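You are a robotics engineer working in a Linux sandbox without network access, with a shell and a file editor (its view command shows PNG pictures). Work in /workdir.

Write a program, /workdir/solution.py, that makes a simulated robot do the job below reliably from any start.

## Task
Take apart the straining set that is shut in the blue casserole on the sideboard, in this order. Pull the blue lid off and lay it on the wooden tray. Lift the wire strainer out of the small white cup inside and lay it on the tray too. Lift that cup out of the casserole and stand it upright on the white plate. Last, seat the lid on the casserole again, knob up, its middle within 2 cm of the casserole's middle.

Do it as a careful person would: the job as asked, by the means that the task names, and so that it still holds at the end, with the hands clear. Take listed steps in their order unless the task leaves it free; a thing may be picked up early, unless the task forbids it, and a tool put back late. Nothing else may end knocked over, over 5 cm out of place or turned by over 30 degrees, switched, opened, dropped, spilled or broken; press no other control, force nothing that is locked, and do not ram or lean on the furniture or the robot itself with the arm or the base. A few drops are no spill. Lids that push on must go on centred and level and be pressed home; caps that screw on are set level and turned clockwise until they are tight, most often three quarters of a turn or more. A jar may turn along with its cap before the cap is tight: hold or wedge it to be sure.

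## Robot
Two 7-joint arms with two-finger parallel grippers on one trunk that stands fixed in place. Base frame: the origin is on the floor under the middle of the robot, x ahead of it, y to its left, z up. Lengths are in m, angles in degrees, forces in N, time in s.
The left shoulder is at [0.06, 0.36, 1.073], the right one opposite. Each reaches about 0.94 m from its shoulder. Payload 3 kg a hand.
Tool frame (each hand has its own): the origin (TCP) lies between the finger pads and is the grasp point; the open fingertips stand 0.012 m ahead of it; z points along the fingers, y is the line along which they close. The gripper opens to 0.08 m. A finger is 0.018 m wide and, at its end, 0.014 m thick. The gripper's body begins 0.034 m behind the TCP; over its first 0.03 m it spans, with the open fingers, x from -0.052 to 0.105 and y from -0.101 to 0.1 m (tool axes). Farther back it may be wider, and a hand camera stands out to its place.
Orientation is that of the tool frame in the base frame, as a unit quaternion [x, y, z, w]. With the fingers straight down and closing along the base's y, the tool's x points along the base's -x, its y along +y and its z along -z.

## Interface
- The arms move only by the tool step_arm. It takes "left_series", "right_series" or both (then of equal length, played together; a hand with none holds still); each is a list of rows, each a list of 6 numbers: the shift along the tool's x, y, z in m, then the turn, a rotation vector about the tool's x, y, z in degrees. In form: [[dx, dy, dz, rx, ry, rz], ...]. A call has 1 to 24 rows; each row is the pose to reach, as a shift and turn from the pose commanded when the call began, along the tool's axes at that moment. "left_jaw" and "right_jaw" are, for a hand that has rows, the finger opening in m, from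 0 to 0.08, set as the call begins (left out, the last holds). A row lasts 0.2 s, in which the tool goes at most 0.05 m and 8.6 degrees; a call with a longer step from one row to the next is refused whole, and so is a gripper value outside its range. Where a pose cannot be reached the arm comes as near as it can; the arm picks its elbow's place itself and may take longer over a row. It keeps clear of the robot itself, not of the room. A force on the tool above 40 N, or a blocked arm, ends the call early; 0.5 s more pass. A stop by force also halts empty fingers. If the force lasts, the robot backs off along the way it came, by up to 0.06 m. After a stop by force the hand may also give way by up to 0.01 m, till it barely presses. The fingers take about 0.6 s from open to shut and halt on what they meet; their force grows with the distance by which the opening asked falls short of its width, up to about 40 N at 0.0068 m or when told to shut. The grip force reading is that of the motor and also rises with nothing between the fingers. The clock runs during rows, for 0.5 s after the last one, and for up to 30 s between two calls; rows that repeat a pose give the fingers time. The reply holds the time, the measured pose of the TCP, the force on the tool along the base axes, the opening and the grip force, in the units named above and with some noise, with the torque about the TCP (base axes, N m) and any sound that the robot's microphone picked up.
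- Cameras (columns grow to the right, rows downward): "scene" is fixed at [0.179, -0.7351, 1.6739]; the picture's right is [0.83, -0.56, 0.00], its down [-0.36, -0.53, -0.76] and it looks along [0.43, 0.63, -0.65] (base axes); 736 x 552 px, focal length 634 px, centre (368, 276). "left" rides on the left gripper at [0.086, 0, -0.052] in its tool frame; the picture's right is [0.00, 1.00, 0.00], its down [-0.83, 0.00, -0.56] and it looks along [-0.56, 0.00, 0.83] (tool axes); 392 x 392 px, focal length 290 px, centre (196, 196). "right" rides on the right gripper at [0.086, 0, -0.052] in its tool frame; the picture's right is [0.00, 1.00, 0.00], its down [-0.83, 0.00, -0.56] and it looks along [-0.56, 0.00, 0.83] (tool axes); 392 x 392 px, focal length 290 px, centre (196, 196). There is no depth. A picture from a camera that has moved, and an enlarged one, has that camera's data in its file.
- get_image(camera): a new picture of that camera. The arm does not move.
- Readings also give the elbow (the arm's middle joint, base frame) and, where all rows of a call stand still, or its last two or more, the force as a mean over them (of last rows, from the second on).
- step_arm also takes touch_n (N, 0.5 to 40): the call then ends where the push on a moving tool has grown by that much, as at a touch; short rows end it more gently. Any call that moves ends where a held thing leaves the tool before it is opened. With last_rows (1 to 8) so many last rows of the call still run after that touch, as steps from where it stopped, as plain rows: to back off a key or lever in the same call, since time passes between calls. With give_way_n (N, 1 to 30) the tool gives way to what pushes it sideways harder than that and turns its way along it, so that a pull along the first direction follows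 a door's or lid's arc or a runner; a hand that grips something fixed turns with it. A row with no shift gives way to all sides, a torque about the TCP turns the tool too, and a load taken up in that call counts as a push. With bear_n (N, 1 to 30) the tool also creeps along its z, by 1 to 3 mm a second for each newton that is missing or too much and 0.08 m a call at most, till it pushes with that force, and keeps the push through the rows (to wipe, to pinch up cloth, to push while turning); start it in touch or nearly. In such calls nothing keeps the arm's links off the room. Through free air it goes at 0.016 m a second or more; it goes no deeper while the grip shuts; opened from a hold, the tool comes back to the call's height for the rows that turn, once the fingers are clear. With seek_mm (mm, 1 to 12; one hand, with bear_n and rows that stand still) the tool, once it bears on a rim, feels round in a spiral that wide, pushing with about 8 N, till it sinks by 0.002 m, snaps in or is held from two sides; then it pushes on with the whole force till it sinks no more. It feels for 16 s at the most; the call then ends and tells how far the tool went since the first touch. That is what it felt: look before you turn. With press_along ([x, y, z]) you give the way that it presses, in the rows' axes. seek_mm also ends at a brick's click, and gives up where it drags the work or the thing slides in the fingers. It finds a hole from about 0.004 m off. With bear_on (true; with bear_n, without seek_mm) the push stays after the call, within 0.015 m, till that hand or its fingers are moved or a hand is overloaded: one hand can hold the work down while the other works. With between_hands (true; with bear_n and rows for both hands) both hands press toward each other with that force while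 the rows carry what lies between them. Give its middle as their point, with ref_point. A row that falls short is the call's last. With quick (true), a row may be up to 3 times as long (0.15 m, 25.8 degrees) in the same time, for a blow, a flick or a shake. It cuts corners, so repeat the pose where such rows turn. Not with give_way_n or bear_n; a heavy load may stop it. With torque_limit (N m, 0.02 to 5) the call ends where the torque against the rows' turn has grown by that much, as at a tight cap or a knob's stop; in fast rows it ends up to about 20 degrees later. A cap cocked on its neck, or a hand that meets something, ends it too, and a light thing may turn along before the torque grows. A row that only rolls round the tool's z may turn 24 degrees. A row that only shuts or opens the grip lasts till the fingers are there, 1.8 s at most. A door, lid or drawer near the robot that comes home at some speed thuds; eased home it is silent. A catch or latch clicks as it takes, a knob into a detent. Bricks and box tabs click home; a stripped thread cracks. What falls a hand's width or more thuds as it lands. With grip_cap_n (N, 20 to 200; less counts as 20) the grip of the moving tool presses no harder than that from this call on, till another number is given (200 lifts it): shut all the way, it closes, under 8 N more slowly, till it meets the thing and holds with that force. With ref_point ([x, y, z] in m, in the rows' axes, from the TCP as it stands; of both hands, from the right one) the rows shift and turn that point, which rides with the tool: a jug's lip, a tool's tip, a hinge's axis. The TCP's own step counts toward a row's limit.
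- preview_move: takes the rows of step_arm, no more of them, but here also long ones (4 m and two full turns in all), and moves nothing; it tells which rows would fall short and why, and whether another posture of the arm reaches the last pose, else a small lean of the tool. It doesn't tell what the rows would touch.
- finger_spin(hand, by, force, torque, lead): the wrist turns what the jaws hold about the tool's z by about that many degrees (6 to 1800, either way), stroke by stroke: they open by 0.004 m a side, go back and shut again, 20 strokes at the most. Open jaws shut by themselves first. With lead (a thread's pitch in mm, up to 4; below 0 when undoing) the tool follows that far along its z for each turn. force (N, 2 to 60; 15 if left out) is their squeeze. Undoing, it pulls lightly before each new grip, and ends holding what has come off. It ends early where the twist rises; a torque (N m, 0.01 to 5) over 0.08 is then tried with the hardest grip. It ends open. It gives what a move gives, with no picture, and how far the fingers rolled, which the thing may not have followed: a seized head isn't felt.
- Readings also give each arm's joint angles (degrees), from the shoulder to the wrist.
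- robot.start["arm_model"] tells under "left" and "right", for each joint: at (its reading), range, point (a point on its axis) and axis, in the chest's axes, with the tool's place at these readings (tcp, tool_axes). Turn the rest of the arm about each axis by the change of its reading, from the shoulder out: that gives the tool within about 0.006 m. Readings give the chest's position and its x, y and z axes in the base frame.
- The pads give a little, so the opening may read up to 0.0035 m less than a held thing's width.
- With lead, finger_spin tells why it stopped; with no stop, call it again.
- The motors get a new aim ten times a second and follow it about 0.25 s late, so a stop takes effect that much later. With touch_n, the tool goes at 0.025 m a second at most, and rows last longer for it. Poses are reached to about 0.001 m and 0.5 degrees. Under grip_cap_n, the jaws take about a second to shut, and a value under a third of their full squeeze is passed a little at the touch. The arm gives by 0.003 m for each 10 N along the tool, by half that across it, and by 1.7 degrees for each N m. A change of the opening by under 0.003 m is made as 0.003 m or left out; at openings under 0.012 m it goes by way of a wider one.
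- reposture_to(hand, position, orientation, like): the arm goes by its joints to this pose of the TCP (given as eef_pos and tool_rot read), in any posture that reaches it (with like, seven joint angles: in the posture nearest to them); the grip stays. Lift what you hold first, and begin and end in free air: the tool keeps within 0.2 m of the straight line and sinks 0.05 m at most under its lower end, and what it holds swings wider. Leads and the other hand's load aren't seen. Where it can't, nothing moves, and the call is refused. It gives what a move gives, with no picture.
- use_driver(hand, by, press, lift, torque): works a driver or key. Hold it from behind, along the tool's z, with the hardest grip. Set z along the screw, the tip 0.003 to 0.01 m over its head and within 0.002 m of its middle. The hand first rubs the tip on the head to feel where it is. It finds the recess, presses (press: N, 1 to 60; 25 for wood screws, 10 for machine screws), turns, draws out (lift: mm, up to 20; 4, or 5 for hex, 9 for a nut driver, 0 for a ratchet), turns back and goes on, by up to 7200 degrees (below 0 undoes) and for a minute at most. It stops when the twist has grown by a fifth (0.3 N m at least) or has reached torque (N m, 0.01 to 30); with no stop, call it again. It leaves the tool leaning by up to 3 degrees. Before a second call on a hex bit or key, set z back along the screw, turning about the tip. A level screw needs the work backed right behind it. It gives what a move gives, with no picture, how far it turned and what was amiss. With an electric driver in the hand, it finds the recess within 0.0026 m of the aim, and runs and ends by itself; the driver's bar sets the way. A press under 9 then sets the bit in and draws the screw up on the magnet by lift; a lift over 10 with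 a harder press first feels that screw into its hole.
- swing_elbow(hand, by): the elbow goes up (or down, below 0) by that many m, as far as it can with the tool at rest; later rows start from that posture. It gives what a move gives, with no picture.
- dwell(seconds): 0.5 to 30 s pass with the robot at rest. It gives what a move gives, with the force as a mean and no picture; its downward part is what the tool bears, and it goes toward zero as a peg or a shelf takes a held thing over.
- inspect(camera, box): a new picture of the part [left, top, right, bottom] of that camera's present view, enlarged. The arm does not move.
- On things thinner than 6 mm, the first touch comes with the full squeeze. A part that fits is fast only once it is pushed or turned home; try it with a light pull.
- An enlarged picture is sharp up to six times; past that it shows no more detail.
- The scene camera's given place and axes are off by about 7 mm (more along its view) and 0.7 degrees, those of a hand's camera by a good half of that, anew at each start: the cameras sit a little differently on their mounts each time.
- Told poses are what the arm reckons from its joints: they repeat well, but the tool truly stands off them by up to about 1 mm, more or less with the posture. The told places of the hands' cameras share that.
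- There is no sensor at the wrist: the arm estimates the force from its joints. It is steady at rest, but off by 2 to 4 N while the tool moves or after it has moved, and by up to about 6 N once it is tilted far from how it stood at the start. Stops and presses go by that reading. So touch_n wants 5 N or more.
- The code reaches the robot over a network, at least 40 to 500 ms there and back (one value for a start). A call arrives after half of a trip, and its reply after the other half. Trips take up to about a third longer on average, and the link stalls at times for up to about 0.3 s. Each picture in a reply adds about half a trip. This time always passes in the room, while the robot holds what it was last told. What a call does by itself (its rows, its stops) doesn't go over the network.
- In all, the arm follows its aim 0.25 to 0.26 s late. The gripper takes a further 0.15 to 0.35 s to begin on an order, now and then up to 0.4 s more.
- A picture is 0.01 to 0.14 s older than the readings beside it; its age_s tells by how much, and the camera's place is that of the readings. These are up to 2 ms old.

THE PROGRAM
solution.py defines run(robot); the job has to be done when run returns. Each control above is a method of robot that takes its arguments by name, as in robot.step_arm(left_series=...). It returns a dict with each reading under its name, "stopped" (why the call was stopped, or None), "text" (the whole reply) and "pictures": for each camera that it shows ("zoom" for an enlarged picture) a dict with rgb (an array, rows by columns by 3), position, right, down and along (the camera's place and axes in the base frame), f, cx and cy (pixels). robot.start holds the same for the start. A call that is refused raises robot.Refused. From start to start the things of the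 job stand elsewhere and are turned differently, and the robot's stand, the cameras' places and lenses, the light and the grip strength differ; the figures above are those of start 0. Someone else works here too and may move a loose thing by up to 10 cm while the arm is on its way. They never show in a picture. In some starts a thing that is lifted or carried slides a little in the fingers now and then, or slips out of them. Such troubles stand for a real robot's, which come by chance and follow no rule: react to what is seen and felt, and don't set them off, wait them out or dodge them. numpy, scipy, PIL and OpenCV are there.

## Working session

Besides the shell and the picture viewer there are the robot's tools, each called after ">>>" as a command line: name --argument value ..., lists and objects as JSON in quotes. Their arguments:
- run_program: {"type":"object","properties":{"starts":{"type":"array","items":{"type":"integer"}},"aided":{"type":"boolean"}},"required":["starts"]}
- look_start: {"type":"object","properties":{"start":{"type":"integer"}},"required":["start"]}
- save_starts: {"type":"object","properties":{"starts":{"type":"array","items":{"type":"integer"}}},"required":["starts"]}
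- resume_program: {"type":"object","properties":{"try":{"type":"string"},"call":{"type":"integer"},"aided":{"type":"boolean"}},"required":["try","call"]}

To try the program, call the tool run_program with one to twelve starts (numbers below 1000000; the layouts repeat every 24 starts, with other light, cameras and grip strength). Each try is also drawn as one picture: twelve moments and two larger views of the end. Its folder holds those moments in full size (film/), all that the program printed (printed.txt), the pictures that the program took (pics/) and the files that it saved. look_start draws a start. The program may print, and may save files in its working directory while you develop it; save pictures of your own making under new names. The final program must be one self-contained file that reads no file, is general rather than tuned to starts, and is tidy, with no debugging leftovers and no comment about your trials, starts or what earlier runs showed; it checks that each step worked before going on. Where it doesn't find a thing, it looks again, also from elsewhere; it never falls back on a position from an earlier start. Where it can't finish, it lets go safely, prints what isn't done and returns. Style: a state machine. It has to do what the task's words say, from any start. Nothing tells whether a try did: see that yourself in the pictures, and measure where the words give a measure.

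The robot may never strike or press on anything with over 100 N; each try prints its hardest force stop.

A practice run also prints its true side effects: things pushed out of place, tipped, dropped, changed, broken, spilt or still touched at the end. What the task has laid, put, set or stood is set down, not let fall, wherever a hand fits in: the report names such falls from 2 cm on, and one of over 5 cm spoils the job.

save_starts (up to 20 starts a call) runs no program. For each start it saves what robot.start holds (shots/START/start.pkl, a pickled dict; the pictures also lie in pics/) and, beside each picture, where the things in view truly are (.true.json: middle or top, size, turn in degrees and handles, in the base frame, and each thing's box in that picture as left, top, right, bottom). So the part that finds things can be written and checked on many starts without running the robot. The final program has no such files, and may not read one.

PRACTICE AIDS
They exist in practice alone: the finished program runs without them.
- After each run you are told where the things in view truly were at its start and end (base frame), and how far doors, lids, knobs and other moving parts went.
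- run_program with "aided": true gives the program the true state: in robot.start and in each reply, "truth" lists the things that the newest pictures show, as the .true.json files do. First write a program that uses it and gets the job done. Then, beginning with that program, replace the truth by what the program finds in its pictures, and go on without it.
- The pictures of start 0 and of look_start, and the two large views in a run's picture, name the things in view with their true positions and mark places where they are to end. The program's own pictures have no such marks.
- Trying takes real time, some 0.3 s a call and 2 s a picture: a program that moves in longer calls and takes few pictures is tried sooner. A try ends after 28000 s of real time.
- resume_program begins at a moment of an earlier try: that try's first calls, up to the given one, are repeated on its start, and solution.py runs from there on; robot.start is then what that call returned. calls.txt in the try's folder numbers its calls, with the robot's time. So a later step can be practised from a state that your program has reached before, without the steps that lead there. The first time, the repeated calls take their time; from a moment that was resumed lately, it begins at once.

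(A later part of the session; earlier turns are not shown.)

```bash
cd /workdir && sed -n 600,1050p solution.py
```

```text
HAND = np.r_[PALM, LENS, CUFF]
CORNERS = np.r_[box((-0.02, 0.02), (-0.101, 0.101), [-0.034]), box([0], (-0.06, 0.06), [-0.034]),
                [(0.105, 0, -0.05), (0, 0, -0.29)]]


def finger(side, opening):
    """Points on one finger, in the tool's frame."""
    points = np.r_[box((-0.009, 0, 0.009), (0, 0.007, 0.014), [0.012]),
                   box((-0.009, 0.009), [0.016], [-0.006]),
                   box((-0.011, 0.011), (0, 0.026), (-0.024, -0.034))]
    return (points + (0, opening / 2, 0)) * (1, side, 1)


def shoulder_of(hand):
    return np.array([0.06, 0.36 * SIDE[hand], 1.073])


def parking_of(hand):
    """Where the camera of a hand that has nothing to do waits."""
    return np.array([0.24, 0.4 * SIDE[hand], 1.27])


def bearing_of(hand, points):
    """Direction from the shoulder, seen from above."""
    offset = points - shoulder_of(hand)
    return np.degrees(np.arctan2(offset[..., 1], offset[..., 0]))


def posture(hand, tools):
    """For tool poses, with the elbow up: the wrist's place, the last joint's angle, and
    how much reach is to spare (joint limits count too, at 2 mm a degree)."""
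    axis, up = tools[..., :3, 2], np.array([0, 0, 1.0])
    flange = place_of(tools) - WRIST_BACK * axis - shoulder_of(hand)
    forearm = outward = unit(flange * (1, 1, 0))
    for _ in range(4):
        aside = unit(forearm - dot(forearm, axis)[..., None] * axis)
        wrist = flange - WRIST_ASIDE * aside
        length = np.linalg.norm(wrist, axis=-1)
        cosine = (FOREARM ** 2 + length ** 2 - UPPER_ARM ** 2) / (2 * FOREARM * length)
        slope = (np.arcsin(wrist[..., 2] / length) - np.arccos(cosine.clip(-1, 1))
                 - np.radians(FOREARM_BEND))[..., None]
        forearm = np.cos(slope) * unit(wrist * (1, 1, 0)) + np.sin(slope) * up
    bend = np.degrees(np.arccos(dot(forearm, axis).clip(-1, 1))) * np.sign(dot(aside, outward))
    twist = np.degrees(np.arctan2(-dot(aside, tools[..., :3, 1]), -dot(aside, tools[..., :3, 0])))
    twist = wrap(SIDE[hand] * twist, -45)
    spare = np.min([STRETCH - length, length - 0.245,
                    0.002 * (bend - 12), 0.002 * (152 - abs(twist + 45))], axis=0)
    return wrist + shoulder_of(hand), twist, spare


def looking(target, heading, slant, distance):
    """Tool poses whose camera looks at the target, slant degrees off the vertical."""
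    return (shift(*target) @ turn(z=heading) @ DOWN @ turn(y=-slant) @ shift(z=-distance)
            @ inverse(CAMERA))


def heading_and_lean(pose):
    """An orientation as a turn about the vertical and then a level rotation vector."""
    _, _, z, w = Rotation.from_matrix(pose[:3, :3]).as_quat()
    heading = 2 * np.degrees(np.arctan2(z, w))
    return heading, rotation_vector(pose @ turn(z=-heading))


def drawn_in(hand, tools):
    """A way of tool poses, drawn toward the shoulder where it is longer than the arm."""
    outward = posture(hand, tools)[0] - shoulder_of(hand)
    length = np.linalg.norm(outward, axis=-1)
    excess = np.maximum(length - max(STRETCH - 0.012, length[0], length[-1]), 0)
    return shift(*(-1.1 * excess * unit(outward * (1, 1, 0)).T)) @ tools


def route(hand, start, end, pace, hold=DOWN):
    """Tool poses along a straight line, turning the way round that the last joint allows.

    With a hold, what is held that way leans no more in between than at the ends.
    """
    ends, hold = np.array([start, end]), shift(*-place_of(hold)) @ hold
    (heading, lean), (last_heading, last_lean) = map(heading_and_lean, ends @ inverse(hold))
    twists, bearings = posture(hand, ends)[1], bearing_of(hand, place_of(ends))
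    turning = wrap(last_heading - heading, np.diff(SIDE[hand] * twists + bearings)[0])
    travel, leaning = place_of(end) - place_of(start), last_lean - lean
    count = 1 + int(max(np.linalg.norm(travel) / pace, np.linalg.norm([turning, *leaning]) / 7))
    share = np.arange(count + 1) / count
    way = (shift(*(place_of(start) + share[:, None] * travel).T)
           @ turn(*(lean + share[:, None] * leaning).T) @ turn(z=heading + share * turning) @ hold)
    return drawn_in(hand, way)[1:]


# ------------------------------------------------------------------------ planning

CARRY_HEIGHT = TOP + 0.185      # of the TCP: what it holds then clears the casserole
MOVED = 0.12                    # how far from where it was last seen a thing is looked for first
MOST_SPOTS = 2000               # that are tried for the strainer


class Grip:
    """A way of taking a thing, in all its variants, as poses of the tool in the thing's frame.

    The fingers shut along the y axis of one of the places. They may come in aside of it or
    rolled against it (takes); the thing lines up with them as they shut (holds).
    """

    def __init__(self, name, places, opening, widths, tilts, rolls=(0,), asides=(0,), cost=0.0):
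        self.opening = opening
        self.widths = widths    # the least and the most that the shut fingers may read
        index, way, tilt, roll, aside = grid(range(len(places)), (0, 180), tilts, rolls, asides)
        tools = turn(z=way) @ DOWN @ turn(y=tilt)
        takes = places[index] @ shift(y=aside) @ turn(x=roll) @ tools
        costs = cost + (tilt / 40) ** 2 + (roll / 12) ** 2 + (aside / 0.02) ** 2
        fits = SHAPES[name].distance(np.eye(4), transform(takes, np.r_[PALM, LENS])).min(-1) > 0.004
        self.takes, self.holds, self.costs = takes[fits], (places[index] @ tools)[fits], costs[fits]


CUP_RIM = shift(0, [CUP_WALL], -CUP_GRIP)
SIEVE_RIM = turn(z=np.r_[-60:61:15, 120:241:15]) @ shift(y=SIEVE_WALL) @ turn(x=-SIEVE_FLARE)
# The hand only just fits into the casserole: wide fingers draw an ill-placed cup to its middle.
GRIPS = {
    "lid": [Grip("lid", shift(z=[KNOB_GRIP]), 0.076, (0.03, 0.046), span(50, 5))],
    "cup": [Grip("cup", CUP_RIM, 0.03, (0.002, 0.012), span(30, 6)),
            Grip("cup", CUP_RIM, 0.068, (0.002, 0.012), span(12, 12), (0, 5, 10),
                 span(0.027, 0.009), cost=2.0)],
    "strainer": [Grip("strainer", SIEVE_RIM, 0.03, (0.002, 0.012), span(45, 9), range(-42, 19, 6)),
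                 Grip("strainer", shift(SIEVE_GRIPS, 0, 0.003), 0.032, (0.01, 0.024), span(36, 6),
                      span(12, 4), cost=2.0)],
}


@dataclass
class Plan:
    """Tool poses for one transfer; hold is the tool's pose in the held thing's frame."""
    hand: str
    grip: Grip
    cost: float
    hold: np.ndarray
    grasp: np.ndarray
    release: np.ndarray = None


def strain(margin, ample):
    """A cost that is 0 for an ample margin and grows without bound as the margin vanishes."""
    share = np.clip(margin / ample, 1e-9, 1)
    return np.where(margin > 0, share - 1 - np.log(share), np.inf)


def arm_cost(hand, tools):
    """How near poses are to the arm's limits and to the other arm."""
    _, twist, spare = posture(hand, tools)
    apart = gap_xy(tools, shift(*parking_of(OTHER[hand])))
    return 2 * strain(spare, 0.04) + (twist / 200) ** 2 + 2 * strain(apart - 0.3, 0.1)


def reach_cost(hand, places):
    """A rough measure of how hard it is to work at these places."""
    return 3 * strain(0.86 - np.linalg.norm((places - shoulder_of(hand))[:, :2], axis=1), 0.1)


def hover(tools, least=0.03):
    """The poses straight above these, at the height for carrying or so much higher."""
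    return raised(tools, np.maximum(CARRY_HEIGHT - tools[..., 2, 3], least))


def backed(tools):
    """The poses a little above these, from which the fingers slide along their pads."""
    across = tools[..., :3, 1]
    upward = unit((0, 0, 1) - across * across[..., 2:])
    return shift(*np.moveaxis(0.02 * upward, -1, 0)) @ tools


def margin_in_tray(points):
    """How far outlines, given in the tray's frame, keep from its walls."""
    return (TRAY_INSIDE - abs(points[..., :2])).min((-2, -1))


def spots_in_tray(name, height, step, headings):
    """Poses of a thing within the tray, in its frame, with their outlines and costs."""
    x, y, heading = grid(span(TRAY_INSIDE[0], step[0]), span(TRAY_INSIDE[1], step[1]), headings)
    spots = shift(x, y, TRAY_FLOOR + height) @ turn(z=heading)
    outlines = transform(spots, SHAPES[name].points[::2])
    cost = 3 * strain(margin_in_tray(outlines) - 0.005, 0.013)
    fits = np.isfinite(cost)
    return spots[fits], outlines[fits], cost[fits]


TRAY_SPOTS = {"lid": spots_in_tray("lid", LID_SKIRT, (0.01, 0.005), [0]),
              "strainer": spots_in_tray("strainer", SIEVE_DEPTH, (0.008, 0.008), range(0, 360, 10))}


def is_seated(lid):
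    """Whether a lid at this pose lies fully down on the casserole, all round."""
    heights = transform(lid, circle(LID_RADIUS)[0])[:, 2]
    return abs(heights - TOP - POT_RIM - LID_SEATED).max() < 0.0045


class Layout:
    """Where the things are believed to be, and how the hands may go among them."""

    def __init__(self, lid, plate, tray):
        pot = raised(lid, -LID_SEATED)
        hidden = raised(pot, POT_FLOOR + CUP_HEIGHT - POT_RIM)
        self.poses = {"lid": lid, "casserole": pot, "plate": plate, "tray": tray,
                      "cup": hidden, "strainer": hidden}
        self.on = dict.fromkeys(("lid", "cup", "strainer"), "casserole")
        self.failed = []        # plans for the present step that did not work

    def place(self, name):
        return place_of(self.poses[name])

    def nearer_hand(self, *names):
        """The hand that has the shorter way to the farthest of these things."""
        places = np.array([self.place(name) for name in names])
        return min(SIDE, key=lambda hand: np.linalg.norm(places - shoulder_of(hand), axis=1).max())

    def covers(self, name, other):
        return gap_xy(self.poses[name], self.poses[other]) < 0.12

    def with_riders(self, name):
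        return [name] + [rider for rider, base in self.on.items() if base == name]

    def note(self, name, pose, views):
        """Take in where a thing was found, and what else the same views show near it."""
        self.update(name, pose)
        if name == "lid":
            self.infer_casserole()
        hidden = {name, "strainer"}
        if self.covers("lid", "casserole"):
            hidden.add("casserole")
        if self.on["cup"] != "plate" and name != "strainer":
            hidden.add("cup")
        for other in ("casserole", "plate", "tray", "lid", "cup"):
            thought = self.poses[other]
            if other not in hidden and support(SHAPES[other], thought, views)[1] > 1:
                seen = locate(other, views, thought[None], MOVED, sliding=True)
                if seen is not None and SHAPES[other].misfit(seen, thought) > 0.004:
                    self.update(other, seen)
        self.poses[name] = pose
        if name in self.on:
            self.on[name] = self.base_of(name)

    def infer_casserole(self):
        """A seated lid is centred on the casserole; one that is askew slopes toward its middle."""
        lid, pot = self.poses["lid"], self.poses["casserole"]
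        if is_seated(lid):
            self.update("casserole", shift(*lid[:2, 3], TOP + POT_RIM))
        elif self.covers("lid", "casserole") and lean_of(lid) > 1:
            downhill = unit(lid[:2, 2])
            missing = max(0.006 - dot(pot[:2, 3] - lid[:2, 3], downhill), 0)
            self.update("casserole", shift(*missing * downhill) @ pot)
        self.poses["lid"] = lid

    def update(self, name, pose):
        """Note a thing's new pose; what rests on it goes along."""
        motion = pose @ inverse(self.poses[name])
        for rider, base in self.on.items():
            if base == name:
                self.poses[rider] = motion @ self.poses[rider]
        self.poses[name] = pose

    def base_of(self, name):
        """What a thing rests well on, or None if it is askew or anywhere else."""
        pose = self.poses[name]
        in_tray = transform(inverse(self.poses["tray"]) @ pose, SHAPES[name].points)
        height, lean = pose[2, 3] - TOP, lean_of(pose)
        if name == "lid":
            if is_seated(pose):
                return "casserole"
            flat = abs(height - TRAY_FLOOR - LID_SKIRT) < 0.005 and lean < 3
            return "tray" if flat and margin_in_tray(in_tray) > -0.004 else None
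        if gap_xy(pose, self.poses["casserole"]) < 0.11:
            return "casserole"
        if name == "strainer":
            outline = transform(pose, SHAPES[name].points)
            off_lid = SHAPES["lid"].distance(self.poses["lid"], outline, flat=True).min() > -0.002
            flat = height < TRAY_FLOOR + SIEVE_DEPTH + 0.008 and off_lid
            return "tray" if flat and margin_in_tray(in_tray) > -0.004 else None
        upright = abs(height - PLATE_FLOOR - CUP_HEIGHT) < 0.005 and lean < 10
        return "plate" if upright and gap_xy(pose, self.poses["plate"]) < 0.03 else None

    def room(self, points):
        """How far points lie within the outline round the robot and the things.

        The walls are not looked for, but they cannot be inside of that outline.
        """
        corners = [shoulder_of(hand) + circle(0.3, count=12)[0] for hand in SIDE]
        corners += [transform(self.poses[name], SHAPES[name].points[::4])
                    for name in ("casserole", "plate")]
        corners += [transform(self.poses["tray"], box((-0.23, 0.23), (-0.155, 0.155), [0]))]
        sides = ConvexHull(np.concatenate(corners)[:, :2]).equations
        return -(points[..., :2] @ sides[:, :2].T + sides[:, 2]).max(-1)

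    def clearance(self, points, but=None):
        """How far points are from the sideboard's top and from the things."""
        return np.min([points[..., 2] - TOP] + [SHAPES[name].distance(pose, points)
                      for name, pose in self.poses.items() if name != but], axis=0)

    def cramp(self, points, name):
        """How little room a hand with these points has, at the things and at the walls."""
        return (4 * strain(self.clearance(points, name).min(-1) - 0.002, 0.018)
                + 3 * strain(self.room(points).min(-1) + 0.03, 0.05))

    def doubt(self, hand, tools):
        """A cost for tool poses that are like those of a plan that did not work."""
        tried = [pose for plan in self.failed if plan.hand == hand
                 for pose in (plan.grasp, plan.release)]
        gaps = (transform(tools - pose, CORNERS) for pose in tried)
        return sum(1.5 * ramp(np.linalg.norm(gap, axis=-1).max(-1), 0.06, 0) for gap in gaps)

    def cost(self, hand, tools, name=None, opening=0.08):
        """How awkward tool poses are, with the fingers open round the named thing."""
        cost = arm_cost(hand, tools)
        if name:
            cost = np.maximum(cost, arm_cost(hand, hover(tools))) + self.doubt(hand, tools)
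        able = np.isfinite(cost)
        tools = tools[able]
        body = np.concatenate([transform(poses, HAND) for poses in (tools, backed(tools))], axis=1)
        fingers = transform(tools, np.concatenate(
            [finger(side, width) for side in (-1, 1) for width in (0.006, opening)]))
        cost[able] += (self.cramp(body, name)
                       + 2 * strain(self.clearance(fingers, name).min(-1), 0.008)
                       + 4 * strain(self.clearance(posture(hand, tools)[0], name) - 0.072, 0.018))
        return cost

    def lookouts(self, hand, target, distance, swings):
        """Tool poses for pictures of the target, from about these sides of the arm's line."""
        swing, slant, stretch = grid(span(90, 10), (20, 27, 34, 42, 50, 58), (1, 1.2, 1.5, 2, 2.5))
        tools = looking(target, bearing_of(hand, target) + swing, slant, distance * stretch)
        cost = self.cost(hand, tools) + ((slant - 30) / 20) ** 2 + 3 * (stretch - 1)
        cost[tools[:, 2, 3] < CARRY_HEIGHT + 0.02] = np.inf
        if not np.isfinite(cost.min()):
            return []
        return [tools[np.argmin(cost + ((swing - wanted) / 30) ** 2)] for wanted in swings]

    def tray_spots(self, name):
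        """Where a thing has room on the tray beside the other one, and what that costs."""
        tray, other = self.poses["tray"], "lid" if name == "strainer" else "strainer"
        spots, outlines, cost = TRAY_SPOTS[name]
        if self.on[other] == "tray":
            gap = SHAPES[other].distance(inverse(tray) @ self.poses[other], outlines, flat=True)
            cost = cost + 3 * strain(gap.min(-1) - 0.005, 0.025)
        elif name == "lid":
            cost = cost + self.cost_to_strainer(spots)
        return tray @ spots[np.isfinite(cost)], cost[np.isfinite(cost)]

    def cost_to_strainer(self, lids):
        """For spots of the lid on the tray, how awkward the strainer's best spot then is."""
        spots, outlines, cost = TRAY_SPOTS["strainer"]
        bowls = place_of(self.poses["tray"] @ spots)
        cost = cost + np.minimum(reach_cost("left", bowls), reach_cost("right", bowls))
        outlines, cost = outlines[np.isfinite(cost), :, :2], cost[np.isfinite(cost)]
        gaps = (np.linalg.norm(outlines - lid[:2, 3], axis=-1).min(-1) - LID_RADIUS for lid in lids)
        return np.array([np.min(cost + 3 * strain(gap - 0.005, 0.025), initial=30) for gap in gaps])

    def rests(self, name, goal, hand):
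        """Poses in which a hand may set a thing down on its goal, and what they cost."""
        turns = turn(z=np.arange(0, 360, 10))
        extra = np.zeros(len(turns))
        if goal == "casserole":
            spots, cost = raised(self.poses[goal], LID_SEATED)[None], np.zeros(1)
        elif goal == "plate":
            x, y = grid(span(0.012, 0.012), span(0.012, 0.012))
            spots = self.poses[goal] @ shift(x, y, PLATE_FLOOR - PLATE_RIM + CUP_HEIGHT)
            cost = np.hypot(x, y) / 0.02
        else:
            spots, cost = self.tray_spots(name)
        if name == "strainer":
            # It rests on its round bowl, so the handle may be a little raised or rolled.
            raising, roll = grid((0, 6, 12), span(12, 4))
            turns = turn(y=SIEVE_PITCH - raising) @ turn(x=roll)
            extra = (raising / 8) ** 2 + (roll / 4) ** 2
            chance = np.random.default_rng(0).random(len(spots))
            likely = np.argsort(cost + reach_cost(hand, place_of(spots)) + chance)[:MOST_SPOTS]
            spots, cost = spots[likely], cost[likely]
        return (spots[:, None] @ turns).reshape(-1, 4, 4), (cost[:, None] + extra).ravel()

    def release(self, plan, name, rests):
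        """The best tool pose to set a thing down in, held as planned, and its cost."""
        tools, cost = rests[0] @ plan.hold, rests[1]
        if len(tools) == 0:
            return None, np.inf
        rough = cost + arm_cost(plan.hand, tools) + self.cramp(transform(tools, CORNERS), name)
        likely = np.argsort(rough)[:200]
        tools = tools[likely]
        cost = cost[likely] + self.cost(plan.hand, tools, name, plan.grip.opening)
        return tools[cost.argmin()], cost.min()

    def plan(self, name, goal):
        """The least awkward way to take a thing to its goal, or None if there is none."""
        spins = turn(z=np.arange(0, 360, 6) if SHAPES[name].round else [0])
        options = []
        for hand, grip in product(SIDE, GRIPS[name]):
            grasps = self.poses[name] @ spins @ grip.takes[:, None]
            costs = self.cost(hand, grasps, name, grip.opening) + grip.costs[:, None]
            options += [Plan(hand, grip, cost.min(), hold, tools[cost.argmin()])
                        for hold, tools, cost in zip(grip.holds, grasps, costs)]
        rests = {hand: self.rests(name, goal, hand) for hand in SIDE}
        best, least = None, np.inf
        for option in sorted(options, key=lambda option: option.cost):
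            poses, costs = rests[option.hand]
            cheap = option.cost + costs < least
            option.release, cost = self.release(option, name, (poses[cheap], costs[cheap]))
            if option.cost + cost < least:
                best, least = option, option.cost + cost
        return best


# ----------------------------------------------------------------------- the robot

FREE_PACE, CARRY_PACE, LIFT_PACE = 0.04, 0.025, 0.01    # m in each row
CAREFUL_PACE, TOUCH_PACE = 0.005, 0.002
TOUCH = 7.0                 # the push that ends a careful move
MOST_ROWS = 24


class Trouble(Exception):
    """A step did not work; the message says how."""


class OutOfReach(Trouble):
    """A hand came only near to its pose."""


class Body:
    """The arms and the cameras, with the newest readings."""

    def __init__(self, robot):
        self.robot = robot
        self.readings = dict(robot.start)
        self.mounts = {camera: np.eye(4) for camera in ("scene", *SIDE)}
        self.asked = {hand: self.width(hand) for hand in SIDE}      # of the fingers

    def tool(self, hand):
        return make_pose(self.readings[f"{hand}_eef_pos"],
                         Rotation.from_quat(self.readings[f"{hand}_tool_rot"]))

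    def height(self, hand):
        return self.readings[f"{hand}_eef_pos"][2]

    def width(self, hand):
        return self.readings[f"{hand}_gripper_width"]

    def is_empty(self, hand):
        """Whether shut fingers have nothing between them."""
        return self.width(hand) < 0.001

    def upward_force(self, hand):
        return self.readings[f"{hand}_force"][2]

    def miss(self, hand, target):
        """How far the tool is from a pose, a degree counting as a millimetre."""
        step = inverse(self.tool(hand)) @ target
        return max(np.linalg.norm(place_of(step)), 0.001 * np.linalg.norm(rotation_vector(step)))
```

```bash
cd /workdir && sed -n 1050,1470p solution.py
```

```text
    def play(self, hand, poses, **options):
        """One call through the first of these poses; returns why it was stopped, if it was."""
        rows = [[*place_of(step).tolist(), *rotation_vector(step).tolist()]
                for step in inverse(self.tool(hand)) @ poses[:MOST_ROWS]]
        reply = self.robot.step_arm(**{f"{hand}_series": rows}, **options)
        self.readings.update(reply)
        return reply["stopped"]

    def move(self, hand, target, pace=FREE_PACE, within=0.005, hold=DOWN):
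        """Go to a pose through free air."""
        for _ in range(5):
            if self.miss(hand, target) < within:
                return
            stopped = self.play(hand, route(hand, self.tool(hand), target, pace, hold))
            if stopped:
                raise Trouble(f"the {hand} hand was stopped: {stopped}")
        if self.miss(hand, target) > max(within, 0.005):
            raise OutOfReach(f"the {hand} hand did not get to its place")

    def rise(self, hand, pace=FREE_PACE):
        """Go straight up to the height for carrying."""
        missing = max(CARRY_HEIGHT - self.height(hand), 0)
        self.move(hand, raised(self.tool(hand), missing), pace, within=0.008)

    def sink(self, hand, target, pace):
        """Go down to a pose, or till something is in the way; tells whether it got there."""
        for _ in range(8):
            before = self.height(hand)
            stopped = self.play(hand, route(hand, self.tool(hand), target, pace), touch_n=TOUCH)
            if self.height(hand) < target[2, 3] + 0.002:
                return True
            if stopped and self.height(hand) > before - 0.002:
                break
        return False

    def lower(self, hand, target):
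        """Sink to a pose, most gently at the end; returns the height that is still left."""
        if self.sink(hand, backed(target), CAREFUL_PACE):
            self.sink(hand, target, TOUCH_PACE)
        return self.height(hand) - target[2, 3]

    def press(self, hand, force, deepest):
        """Sink in small steps till the upward force reads that much, at most to that height."""
        for _ in range(20):
            if self.upward_force(hand) >= force or self.height(hand) <= deepest:
                break
            self.play(hand, np.array([raised(self.tool(hand), -0.0015)] * 2))
        return self.upward_force(hand) >= force

    def settle(self):
        """Let the arms and the fingers come to rest, and read them anew."""
        self.readings.update(self.robot.dwell(seconds=0.6))

    def set_fingers(self, hand, opening):
        if max(abs(self.width(hand) - opening), abs(self.asked[hand] - opening)) > 0.005:
            self.play(hand, np.array([self.tool(hand)] * 5), **{f"{hand}_jaw": opening})
            self.asked[hand] = opening

    def picture(self, camera):
        """A new view, with the robot's own parts left out of it."""
        reply = self.robot.get_image(camera=camera)
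        self.readings.update(reply)
        view = View(camera, reply["pictures"][camera], self.mounts)
        for hand in SIDE:
            tool = self.tool(hand)
            for side in (-1, 1):
                view.hide(transform(tool, finger(side, self.width(hand))), 0.003)
            if hand != camera:
                joints = (shoulder_of(hand), self.readings[f"{hand}_elbow"],
                          posture(hand, tool)[0], place_of(tool @ shift(z=-WRIST_BACK)))
                for start, end in zip(joints, joints[1:]):
                    view.hide(np.linspace(start, end, 8), 0.085)
                view.hide(transform(tool, HAND), 0.012)
        return view

    def glance(self):
        """A view from each camera."""
        return [self.picture(camera) for camera in self.mounts]

    def park(self, hand, target):
        """Take a hand back to its own side, with its camera on the target."""
        x, y, z = target - parking_of(hand)
        slant = min(np.degrees(np.arctan2(np.hypot(x, y), -z)), 55)
        self.rise(hand)
        self.move(hand, looking(parking_of(hand), np.degrees(np.arctan2(y, x)), slant, 0.0),
                  within=0.025)


# ------------------------------------------------------------------------- the job

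@dataclass(frozen=True)
class Step:
    thing: str
    goal: str
    words: str


STEPS = (Step("lid", "tray", "lay the lid on the tray"),
         Step("strainer", "tray", "lay the strainer on the tray"),
         Step("cup", "plate", "stand the cup on the plate"),
         Step("lid", "casserole", "seat the lid on the casserole"))

WEIGHT = {"lid": 12.5, "strainer": 0.5, "cup": 2.0}
SEATING_PUSH = 12.0         # on the lid, to press it home
MOST_TROUBLES = 8           # in one step


class State(Enum):
    SURVEY = auto()
    CALIBRATE = auto()
    LOOK = auto()
    GRASP = auto()
    CARRY = auto()
    AIM = auto()
    SET_DOWN = auto()
    CHECK = auto()
    NEXT_STEP = auto()
    RECOVER = auto()
    FINAL_CHECK = auto()
    FINISH = auto()
    DONE = auto()


class Job:
    """The state machine. Each state is a method that returns the next state."""

    def __init__(self, robot):
        self.body = Body(robot)
        self.failures = (Trouble, robot.Refused, ValueError)
        self.layout = None
        self.calibrated = False
        self.todo = list(STEPS)
        self.troubles = []      # those of the present step
        self.plan = None
        self.holding = False

    def run(self):
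        state = State.SURVEY
        while state is not State.DONE:
            try:
                state = getattr(self, state.name.lower())()
            except self.failures as trouble:
                self.troubles.append(str(trouble))
                state = State.RECOVER if len(self.troubles) < MOST_TROUBLES else State.FINISH

    # ---- states

    def survey(self):
        """Find the shut casserole, the plate and the tray roughly, with all cameras."""
        if self.troubles:
            for hand in SIDE:
                self.body.park(hand, (0.7, 0.4 * (len(self.troubles) % 3 - 1), TOP))
        views = self.body.glance()
        found = {}
        for name in ("lid", "plate", "tray"):
            guesses = stances(name, (0.65, -0.1))[:1 if name == "lid" else None]
            found[name] = locate(name, views, guesses, 0.8, sliding=True, rough=True)
            if found[name] is None:
                raise Trouble(f"the {name} is not to be seen")
        self.layout = Layout(**found)
        return State.CALIBRATE

    def calibrate(self):
        """Look at the three from all round, and fit their poses and the cameras' mounts."""
        views = []
        for hand, name in (("left", "plate"), ("left", "lid"), ("right", "tray"), ("right", "lid")):
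            views += self.views_of(name, self.layout.place(name), hand)
            views.append(self.body.picture("scene"))
        rough = {name: self.layout.poses[name] for name in ("lid", "plate", "tray")}
        poses = adjust_cameras(rough, views, self.body.mounts)
        if poses is None:
            raise Trouble("the pictures do not agree")
        self.layout = Layout(**poses)
        self.calibrated = True
        return State.LOOK

    def look(self):
        """Find the step's thing from near by and choose how to take it."""
        layout, step = self.layout, self.todo[0]
        covered = step.goal == "casserole" and layout.covers("lid", "casserole")
        if (step.goal == "casserole" or self.troubles) and not covered:
            self.find(step.goal, layout.nearer_hand(step.goal, step.thing))
        self.find(step.thing, layout.nearer_hand(step.goal, step.thing))
        self.plan = layout.plan(step.thing, step.goal)
        # What has slipped onto its goal is taken up and set down again, if that can be done.
        if self.is_done(step) and (self.plan is None or len(self.troubles) > 2):
            return State.NEXT_STEP
        if self.plan is None:
            raise Trouble(f"no hand has room or reach to {step.words}")
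        return State.GRASP

    def grasp(self):
        """Take the thing and lift it, making sure on the way that it is still there."""
        body, plan, step = self.body, self.plan, self.todo[0]
        name, hand = step.thing, plan.hand
        body.park(OTHER[hand], self.layout.place(step.goal))
        body.set_fingers(hand, plan.grip.opening)
        body.move(hand, hover(plan.grasp, 0.08))
        self.check_place(name, [hand])
        if body.lower(hand, plan.grasp) > 0.004:
            raise Trouble(f"the hand met something on its way to the {name}")
        # By now the lid is too near for the hand's own camera.
        self.check_place(name, ["scene", OTHER[hand]] if name == "lid" else [hand])
        body.set_fingers(hand, 0.0)
        if not plan.grip.widths[0] <= body.width(hand) <= plan.grip.widths[1]:
            body.set_fingers(hand, plan.grip.opening)
            raise Trouble(f"the fingers did not shut well on the {name}")
        self.holding = True
        body.move(hand, hover(plan.grasp), LIFT_PACE)
        self.check_grip()
        self.layout.on[name] = None
        return State.CARRY

    def carry(self):
        """Bring the thing over its goal."""
        plan = self.plan
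        self.body.move(plan.hand, hover(plan.release), CARRY_PACE, 0.002, plan.hold)
        self.check_grip()
        return State.AIM if self.goal_has_moved() else State.SET_DOWN

    def aim(self):
        """Choose anew where to set the thing down, as its goal has been moved."""
        plan, step = self.plan, self.todo[0]
        self.troubles.append(f"the {step.goal} has been moved")
        self.body.rise(plan.hand, LIFT_PACE)
        rests = self.layout.rests(step.thing, step.goal, plan.hand)
        release, cost = self.layout.release(plan, step.thing, rests)
        if not np.isfinite(cost):
            raise Trouble(f"the {step.goal} is out of reach with this grip")
        plan.release = release
        return State.CARRY

    def set_down(self):
        """Lower the thing till its goal bears it, and let go."""
        body, plan, step = self.body, self.plan, self.todo[0]
        hanging = body.upward_force(plan.hand)
        short = body.lower(plan.hand, plan.release)
        self.check_grip()
        if self.goal_has_moved():
            return State.AIM
        if short > 0.018:
            raise Trouble(f"the {step.thing} met something on its way down")
        push = SEATING_PUSH if step.goal == "casserole" else 2.0
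        body.press(plan.hand, hanging + WEIGHT[step.thing] + push, plan.release[2, 3] - 0.025)
        self.let_go()
        return State.CHECK

    def check(self):
        """See that the thing rests where it should."""
        step = self.todo[0]
        self.find(step.thing, self.plan.hand)
        if not self.is_done(step):
            raise Trouble(f"the {step.thing} does not rest well on the {step.goal}")
        return State.NEXT_STEP

    def next_step(self):
        """Count the step as done."""
        self.todo.pop(0)
        self.troubles, self.layout.failed, self.plan = [], [], None
        return State.LOOK if self.todo else State.FINAL_CHECK

    def recover(self):
        """Empty and raise the hands, to begin the step again."""
        self.put_back()
        for hand in SIDE:
            self.withdraw(hand)
        if not self.calibrated:
            return State.SURVEY
        if self.plan:
            self.layout.failed.append(self.plan)
            self.plan = None
        return State.LOOK if self.todo else State.FINAL_CHECK

    def final_check(self):
        """See that the strainer and the cup still rest where they were put."""
        for step in STEPS[1:3]:
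            self.find(step.thing, self.layout.nearer_hand(step.thing))
        self.todo = [step for step in STEPS[1:] if not self.is_done(step)]
        return State.LOOK if self.todo else State.FINISH

    def finish(self):
        """Leave the hands empty and clear, and tell what is not done."""
        try:
            self.put_back()
            for hand in SIDE:
                self.withdraw(hand)
                self.body.park(hand, (0.7, 0, TOP))
        except self.failures as trouble:
            print(f"The hands are not parked: {trouble}.")
        if self.todo:
            print(f"Not done: {'; '.join(step.words for step in self.todo)}."
                  f" Last trouble: {self.troubles[-1]}.")
        elif len(self.troubles) >= MOST_TROUBLES:
            print(f"All steps were done, but the last check was not: {self.troubles[-1]}.")
        else:
            print("Done.")
        return State.DONE

    # ---- looking

    def views_of(self, name, place, hand, stretch=1.0):
        """Pictures of a thing's place from several sides, by that hand if it gets there."""
        distance, swings = {"tray": (0.55, (-30, 30)), "plate": (0.3, (0,))}.get(
            name, (0.29, (-55, 0, 55)))
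        for hand in (hand, OTHER[hand]):
            lookouts = self.layout.lookouts(hand, place, distance * stretch, swings)
            if lookouts:
                break
        self.body.park(OTHER[hand], place)
        self.body.rise(hand)
        self.body.set_fingers(hand, 0.08)
        views = []
        for tool in lookouts:
            with suppress(OutOfReach):
                self.body.move(hand, tool, within=0.01)
            views.append(self.body.picture(hand))
        return views or self.body.glance()

    def find(self, name, hand):
        """Find a thing from near by: where it was last, then in wider rounds."""
        layout = self.layout
        rounds = [(name, hand, 1.0), (name, OTHER[hand], 1.5)]
        rounds += [(other, layout.nearer_hand(other), 1.5)
                   for other in ("casserole", "tray", "plate")]
        for near, watcher, stretch in rounds:
            place = layout.place(near)
            views = self.views_of(name, place, watcher, stretch)
            pose = locate(name, views, stances(name, place), MOVED * stretch ** 2)
            if pose is not None and (stretch > 1 or gap_xy(pose, shift(*place)) > 0.075):
                views = self.views_of(name, place_of(pose), hand)
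                pose = locate(name, views, np.r_[[pose], stances(name, place_of(pose))], MOVED)
            if pose is not None:
                layout.note(name, pose, views)
                return
        raise Trouble(f"the {name} is not to be found")

    def has_moved(self, name, views):
        """Tells whether the views show a thing elsewhere than thought, and notes it there.

        A thing that should be in sight and is not counts as a trouble. Once it has been
        looked for from near by a few times, those looks are trusted more than these.
        """
        shape, thought = SHAPES[name], self.layout.poses[name]
        share, visible = support(shape, fit(shape, thought, SETTLING, views), views)
        guesses = thought @ turn(z=[0] if shape.round else span(30, 10))
        seen = locate(name, views, guesses, MOVED, sliding=True)
        blur = 0.006 / np.sqrt(np.clip(visible, 0.04, 1))
        if seen is not None and shape.misfit(seen, thought) > blur and len(self.troubles) < 5:
            if evidence(*support(shape, seen, views)) > evidence(share, visible) + 0.1:
                self.layout.update(name, seen)
                return True
        if visible > 0.4 and share < 0.4 and len(self.troubles) < 3:
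            raise Trouble(f"the {name} is no longer where it was")
        return False

    def check_place(self, name, cameras):
        if self.has_moved(name, [self.body.picture(camera) for camera in cameras]):
            raise Trouble(f"the {name} has been moved")

    def goal_has_moved(self):
        """Looks past the held thing at its goal, and at what already lies on that."""
        step, views = self.todo[0], self.body.glance()
        for view in views:
            view.hide(transform(self.held_pose(), bulk_of(step.thing)), 0.004)
        return any([self.has_moved(name, views) for name in self.layout.with_riders(step.goal)])

    def is_done(self, step):
        return self.layout.on[step.thing] == step.goal

    # ---- handling

    def held_pose(self):
        return self.body.tool(self.plan.hand) @ inverse(self.plan.hold)

    def check_grip(self):
        if self.body.is_empty(self.plan.hand):
            raise Trouble(f"the {self.todo[0].thing} is not in the fingers")

    def withdraw(self, hand):
        """Slide the fingers out from among the things, and rise."""
        if self.body.height(hand) < CARRY_HEIGHT - 0.01:
            self.body.move(hand, backed(self.body.tool(hand)), LIFT_PACE)
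            self.body.rise(hand, CARRY_PACE)

    def let_go(self):
        """Open the fingers and rise clear; the thing is noted where it was left."""
        name, hand = self.todo[0].thing, self.plan.hand
        self.layout.poses[name] = self.held_pose()
        self.layout.on[name] = None
        self.body.set_fingers(hand, self.plan.grip.opening)
        self.holding = False
        self.withdraw(hand)

    def put_back(self):
        """Set down what is still held where it was taken from, or note where it was lost."""
        if not self.holding:
            return
        body, plan, name = self.body, self.plan, self.todo[0].thing
        body.settle()
        if body.is_empty(plan.hand):
            x, y, _ = place_of(self.held_pose()) - self.layout.place(name)
            self.layout.poses[name] = shift(x, y) @ self.layout.poses[name]
            self.layout.on[name] = None
            self.holding = False
            return
        with suppress(*self.failures):
            if gap_xy(body.tool(plan.hand), plan.grasp) > 0.005:
                body.rise(plan.hand, LIFT_PACE)
                body.move(plan.hand, hover(plan.grasp), CARRY_PACE, 0.002, plan.hold)
        lowest = raised(body.tool(plan.hand), TOP + 0.02 - body.height(plan.hand))
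        body.sink(plan.hand, lowest, TOUCH_PACE)
        self.let_go()


def run(robot):
    Job(robot).run()
```

>>> run_program --starts '[120,121,122,123,124,125,126,127,128,129,130,131]'

```text
start 120: the program ran to its end; ended at 359 s after 211 calls; force stops 0; side effects: none; picture: runs/022_start120/film.png
truly, at the start (base frame, m): casserole lid middle [0.61, 0.112, 0.954], turned -45.0 degrees; wooden tray middle [0.938, -0.2, 0.851], turned 140.0 degrees; white plate middle [0.368, 0.295, 0.83], turned -129.0 degrees; casserole middle [0.61, 0.112, 0.876], turned -45.0 degrees
truly, at the end (base frame, m): casserole lid middle [0.609, 0.109, 0.954], turned 35.0 degrees; wooden tray middle [0.938, -0.2, 0.851], turned 140.0 degrees; tea strainer middle [0.781, -0.116, 0.853], turned -120.0 degrees; ramekin middle [0.369, 0.288, 0.847], turned -85.0 degrees; white plate middle [0.368, 0.295, 0.83], turned -129.0 degrees; casserole middle [0.61, 0.112, 0.876], turned -45.0 degrees
Done.

start 121: the program ran to its end; ended at 509 s after 254 calls; force stops 0; side effects: none; picture: runs/022_start121/film.png
truly, at the start (base frame, m): casserole lid middle [0.681, -0.22, 0.954], turned -90.0 degrees; wooden tray middle [0.661, -0.697, 0.851], turned 84.0 degrees; white plate middle [0.694, 0.106, 0.83], turned -109.0 degrees; casserole middle [0.681, -0.22, 0.876], turned -90.0 degrees
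truly, at the end (base frame, m): casserole lid middle [0.681, -0.22, 0.954], turned -18.0 degrees; wooden tray middle [0.661, -0.697, 0.851], turned 84.0 degrees; tea strainer middle [0.618, -0.827, 0.853], turned 164.0 degrees; ramekin middle [0.692, 0.117, 0.847], turned 119.0 degrees; white plate middle [0.694, 0.106, 0.83], turned -109.0 degrees; casserole middle [0.681, -0.22, 0.876], turned -90.0 degrees
Done.

start 122: the program ran to its end; ended at 496 s after 231 calls; force stops 0; side effects: none; picture: runs/022_start122/film.png
truly, at the start (base frame, m): casserole lid middle [0.76, -0.166, 0.954], turned -90.0 degrees; wooden tray middle [0.778, -0.672, 0.851], turned 176.0 degrees; white plate middle [0.72, 0.104, 0.83], turned -90.0 degrees; casserole middle [0.76, -0.166, 0.876], turned -90.0 degrees
truly, at the end (base frame, m): casserole lid middle [0.757, -0.165, 0.954], turned -94.0 degrees; wooden tray middle [0.778, -0.672, 0.851], turned 176.0 degrees; tea strainer middle [0.6, -0.676, 0.853], turned -79.0 degrees; ramekin middle [0.717, 0.104, 0.847], turned 138.0 degrees; white plate middle [0.72, 0.104, 0.83], turned -90.0 degrees; casserole middle [0.76, -0.166, 0.876], turned -90.0 degrees
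Done.

start 123: the program ran to its end; ended at 391 s after 199 calls; force stops 0; side effects: none; picture: runs/022_start123/film.png
truly, at the start (base frame, m): casserole lid middle [0.723, -0.12, 0.954], turned -90.0 degrees; wooden tray middle [0.743, -0.52, 0.851], turned -90.0 degrees; white plate middle [0.622, 0.228, 0.83], turned 35.0 degrees; casserole middle [0.723, -0.12, 0.876], turned -90.0 degrees
truly, at the end (base frame, m): casserole lid middle [0.723, -0.12, 0.954], turned -89.0 degrees; wooden tray middle [0.743, -0.52, 0.851], turned -90.0 degrees; tea strainer middle [0.715, -0.652, 0.853], turned 171.0 degrees; ramekin middle [0.619, 0.224, 0.847], turned 149.0 degrees; white plate middle [0.622, 0.228, 0.83], turned 35.0 degrees; casserole middle [0.723, -0.12, 0.876], turned -90.0 degrees
Done.

start 124: the program ran to its end; ended at 449 s after 227 calls; force stops 0; side effects: none; picture: runs/022_start124/film.png
truly, at the start (base frame, m): casserole lid middle [0.66, 0.04, 0.954], turned -90.0 degrees; wooden tray middle [0.669, -0.324, 0.851], turned -174.0 degrees; white plate middle [0.752, 0.395, 0.83], turned 17.0 degrees; casserole middle [0.66, 0.04, 0.876], turned -90.0 degrees
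truly, at the end (base frame, m): casserole lid middle [0.659, 0.039, 0.954], turned -96.0 degrees; wooden tray middle [0.669, -0.324, 0.851], turned -174.0 degrees; tea strainer middle [0.534, -0.347, 0.853], turned -124.0 degrees; ramekin middle [0.75, 0.393, 0.847], turned 19.0 degrees; white plate middle [0.752, 0.395, 0.83], turned 17.0 degrees; casserole middle [0.66, 0.04, 0.876], turned -90.0 degrees
Done.

start 125: the program ran to its end; ended at 356 s after 209 calls; force stops 0; side effects: none; picture: runs/022_start125/film.png
truly, at the start (base frame, m): casserole lid middle [0.62, 0.031, 0.954], turned -45.0 degrees; wooden tray middle [0.941, -0.281, 0.851], turned -76.0 degrees; white plate middle [0.37, 0.188, 0.83], turned 40.0 degrees; casserole middle [0.62, 0.031, 0.876], turned -45.0 degrees
truly, at the end (base frame, m): casserole lid middle [0.619, 0.032, 0.954], turned -44.0 degrees; wooden tray middle [0.941, -0.281, 0.851], turned -76.0 degrees; tea strainer middle [0.935, -0.397, 0.853], turned -180.0 degrees; ramekin middle [0.371, 0.179, 0.847], turned -43.0 degrees; white plate middle [0.37, 0.188, 0.83], turned 40.0 degrees; casserole middle [0.62, 0.031, 0.876], turned -45.0 degrees
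Done.

start 126: the program ran to its end; ended at 406 s after 201 calls; force stops 0; side effects: none; picture: runs/022_start126/film.png
truly, at the start (base frame, m): casserole lid middle [0.56, -0.151, 0.954], turned -90.0 degrees; wooden tray middle [0.589, -0.597, 0.851], turned -94.0 degrees; white plate middle [0.705, 0.266, 0.83], turned -93.0 degrees; casserole middle [0.56, -0.151, 0.876], turned -90.0 degrees
truly, at the end (base frame, m): casserole lid middle [0.56, -0.151, 0.954], turned -93.0 degrees; wooden tray middle [0.589, -0.597, 0.851], turned -94.0 degrees; tea strainer middle [0.563, -0.417, 0.853], turned -174.0 degrees; ramekin middle [0.7, 0.264, 0.847], turned 64.0 degrees; white plate middle [0.705, 0.266, 0.83], turned -93.0 degrees; casserole middle [0.56, -0.151, 0.876], turned -90.0 degrees
Done.

start 127: the program ran to its end; ended at 416 s after 209 calls; force stops 0; side effects: none; picture: runs/022_start127/film.png
truly, at the start (base frame, m): casserole lid middle [0.673, -0.22, 0.954], turned -90.0 degrees; wooden tray middle [0.568, -0.741, 0.851], turned 90.0 degrees; white plate middle [0.76, 0.084, 0.83], turned -1.0 degrees; casserole middle [0.673, -0.22, 0.876], turned -90.0 degrees
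truly, at the end (base frame, m): casserole lid middle [0.672, -0.22, 0.954], turned -96.0 degrees; wooden tray middle [0.568, -0.741, 0.851], turned 90.0 degrees; tea strainer middle [0.526, -0.592, 0.853], turned -150.0 degrees; ramekin middle [0.749, 0.083, 0.847], turned 177.0 degrees; white plate middle [0.76, 0.084, 0.83], turned -1.0 degrees; casserole middle [0.673, -0.22, 0.876], turned -90.0 degrees
Done.

start 128: the program ran to its end; ended at 423 s after 212 calls; force stops 0; side effects: none; picture: runs/022_start128/film.png
truly, at the start (base frame, m): casserole lid middle [0.61, -0.028, 0.954], turned -90.0 degrees; wooden tray middle [0.608, -0.477, 0.851], turned -17.0 degrees; white plate middle [0.63, 0.396, 0.83], turned -155.0 degrees; casserole middle [0.61, -0.028, 0.876], turned -90.0 degrees
truly, at the end (base frame, m): casserole lid middle [0.61, -0.028, 0.954], turned -95.0 degrees; wooden tray middle [0.608, -0.477, 0.851], turned -17.0 degrees; tea strainer middle [0.486, -0.449, 0.853], turned -136.0 degrees; ramekin middle [0.627, 0.397, 0.847], turned 78.0 degrees; white plate middle [0.63, 0.396, 0.83], turned -155.0 degrees; casserole middle [0.61, -0.028, 0.876], turned -90.0 degrees
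Done.

start 129: the program ran to its end; ended at 434 s after 207 calls; force stops 0; side effects: none; picture: runs/022_start129/film.png
truly, at the start (base frame, m): casserole lid middle [0.61, -0.141, 0.954], turned -90.0 degrees; wooden tray middle [0.638, -0.591, 0.851], turned -98.0 degrees; white plate middle [0.508, 0.33, 0.83], turned 84.0 degrees; casserole middle [0.61, -0.141, 0.876], turned -90.0 degrees
truly, at the end (base frame, m): casserole lid middle [0.61, -0.143, 0.954], turned -97.0 degrees; wooden tray middle [0.638, -0.591, 0.851], turned -98.0 degrees; tea strainer middle [0.574, -0.703, 0.853], turned -35.0 degrees; ramekin middle [0.506, 0.321, 0.847], turned 28.0 degrees; white plate middle [0.508, 0.33, 0.83], turned 84.0 degrees; casserole middle [0.61, -0.141, 0.876], turned -90.0 degrees
Done.

start 130: the program ran to its end; ended at 438 s after 208 calls; force stops 0; side effects: none; picture: runs/022_start130/film.png
truly, at the start (base frame, m): casserole lid middle [0.602, -0.12, 0.954], turned -90.0 degrees; wooden tray middle [0.544, -0.581, 0.851], turned -69.0 degrees; white plate middle [0.452, 0.217, 0.83], turned -112.0 degrees; casserole middle [0.602, -0.12, 0.876], turned -90.0 degrees
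truly, at the end (base frame, m): casserole lid middle [0.601, -0.12, 0.954], turned -93.0 degrees; wooden tray middle [0.544, -0.581, 0.851], turned -69.0 degrees; tea strainer middle [0.48, -0.459, 0.853], turned -139.0 degrees; ramekin middle [0.448, 0.206, 0.847], turned 34.0 degrees; white plate middle [0.452, 0.217, 0.83], turned -112.0 degrees; casserole middle [0.602, -0.12, 0.876], turned -90.0 degrees
Done.

start 131: the program ran to its end; ended at 392 s after 224 calls; force stops 0; side effects: none; picture: runs/022_start131/film.png
truly, at the start (base frame, m): casserole lid middle [0.56, -0.183, 0.954], turned -90.0 degrees; wooden tray middle [0.559, -0.748, 0.851], turned 103.0 degrees; white plate middle [0.52, 0.087, 0.83], turned -90.0 degrees; casserole middle [0.56, -0.183, 0.876], turned -90.0 degrees
truly, at the end (base frame, m): casserole lid middle [0.558, -0.183, 0.954], turned -85.0 degrees; wooden tray middle [0.559, -0.748, 0.851], turned 103.0 degrees; tea strainer middle [0.623, -0.901, 0.853], turned 30.0 degrees; ramekin middle [0.53, 0.097, 0.847], turned -21.0 degrees; white plate middle [0.52, 0.087, 0.83], turned -90.0 degrees; casserole middle [0.56, -0.183, 0.876], turned -90.0 degrees
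Done.
```

```bash
cd /workdir && ls runs | tail -14 && ls runs/022_start121 && cat runs/022_start121/printed.txt && md5sum solution.py && for s in 120 121 122 123 124 125 126 127 128 129 130 131; do echo -n "$s: "; grep -c . runs/022_start$s/calls.txt; done; sed -n 1,12p runs/022_start121/calls.txt | cut -c1-220
```

```text
021_start4
021_start8
022_start120
022_start121
022_start122
022_start123
022_start124
022_start125
022_start126
022_start127
022_start128
022_start129
022_start130
022_start131
calls.txt
film
film.png
pics
printed.txt
solution.py
Done.
a68e4c79f0e4f2048cd14959ca5e6bec  solution.py
120: 211
121: 254
122: 231
123: 199
124: 227
125: 209
126: 201
127: 209
128: 212
129: 207
130: 208
131: 224
1 0.2 s get_image
2 0.6 s get_image
3 1.0 s get_image
4 6.5 s step_arm
5 8.7 s step_arm
6 9.0 s get_image
7 9.4 s get_image
8 11.4 s step_arm
9 14.4 s step_arm
10 14.7 s get_image
11 16.8 s step_arm
12 17.1 s get_image
```

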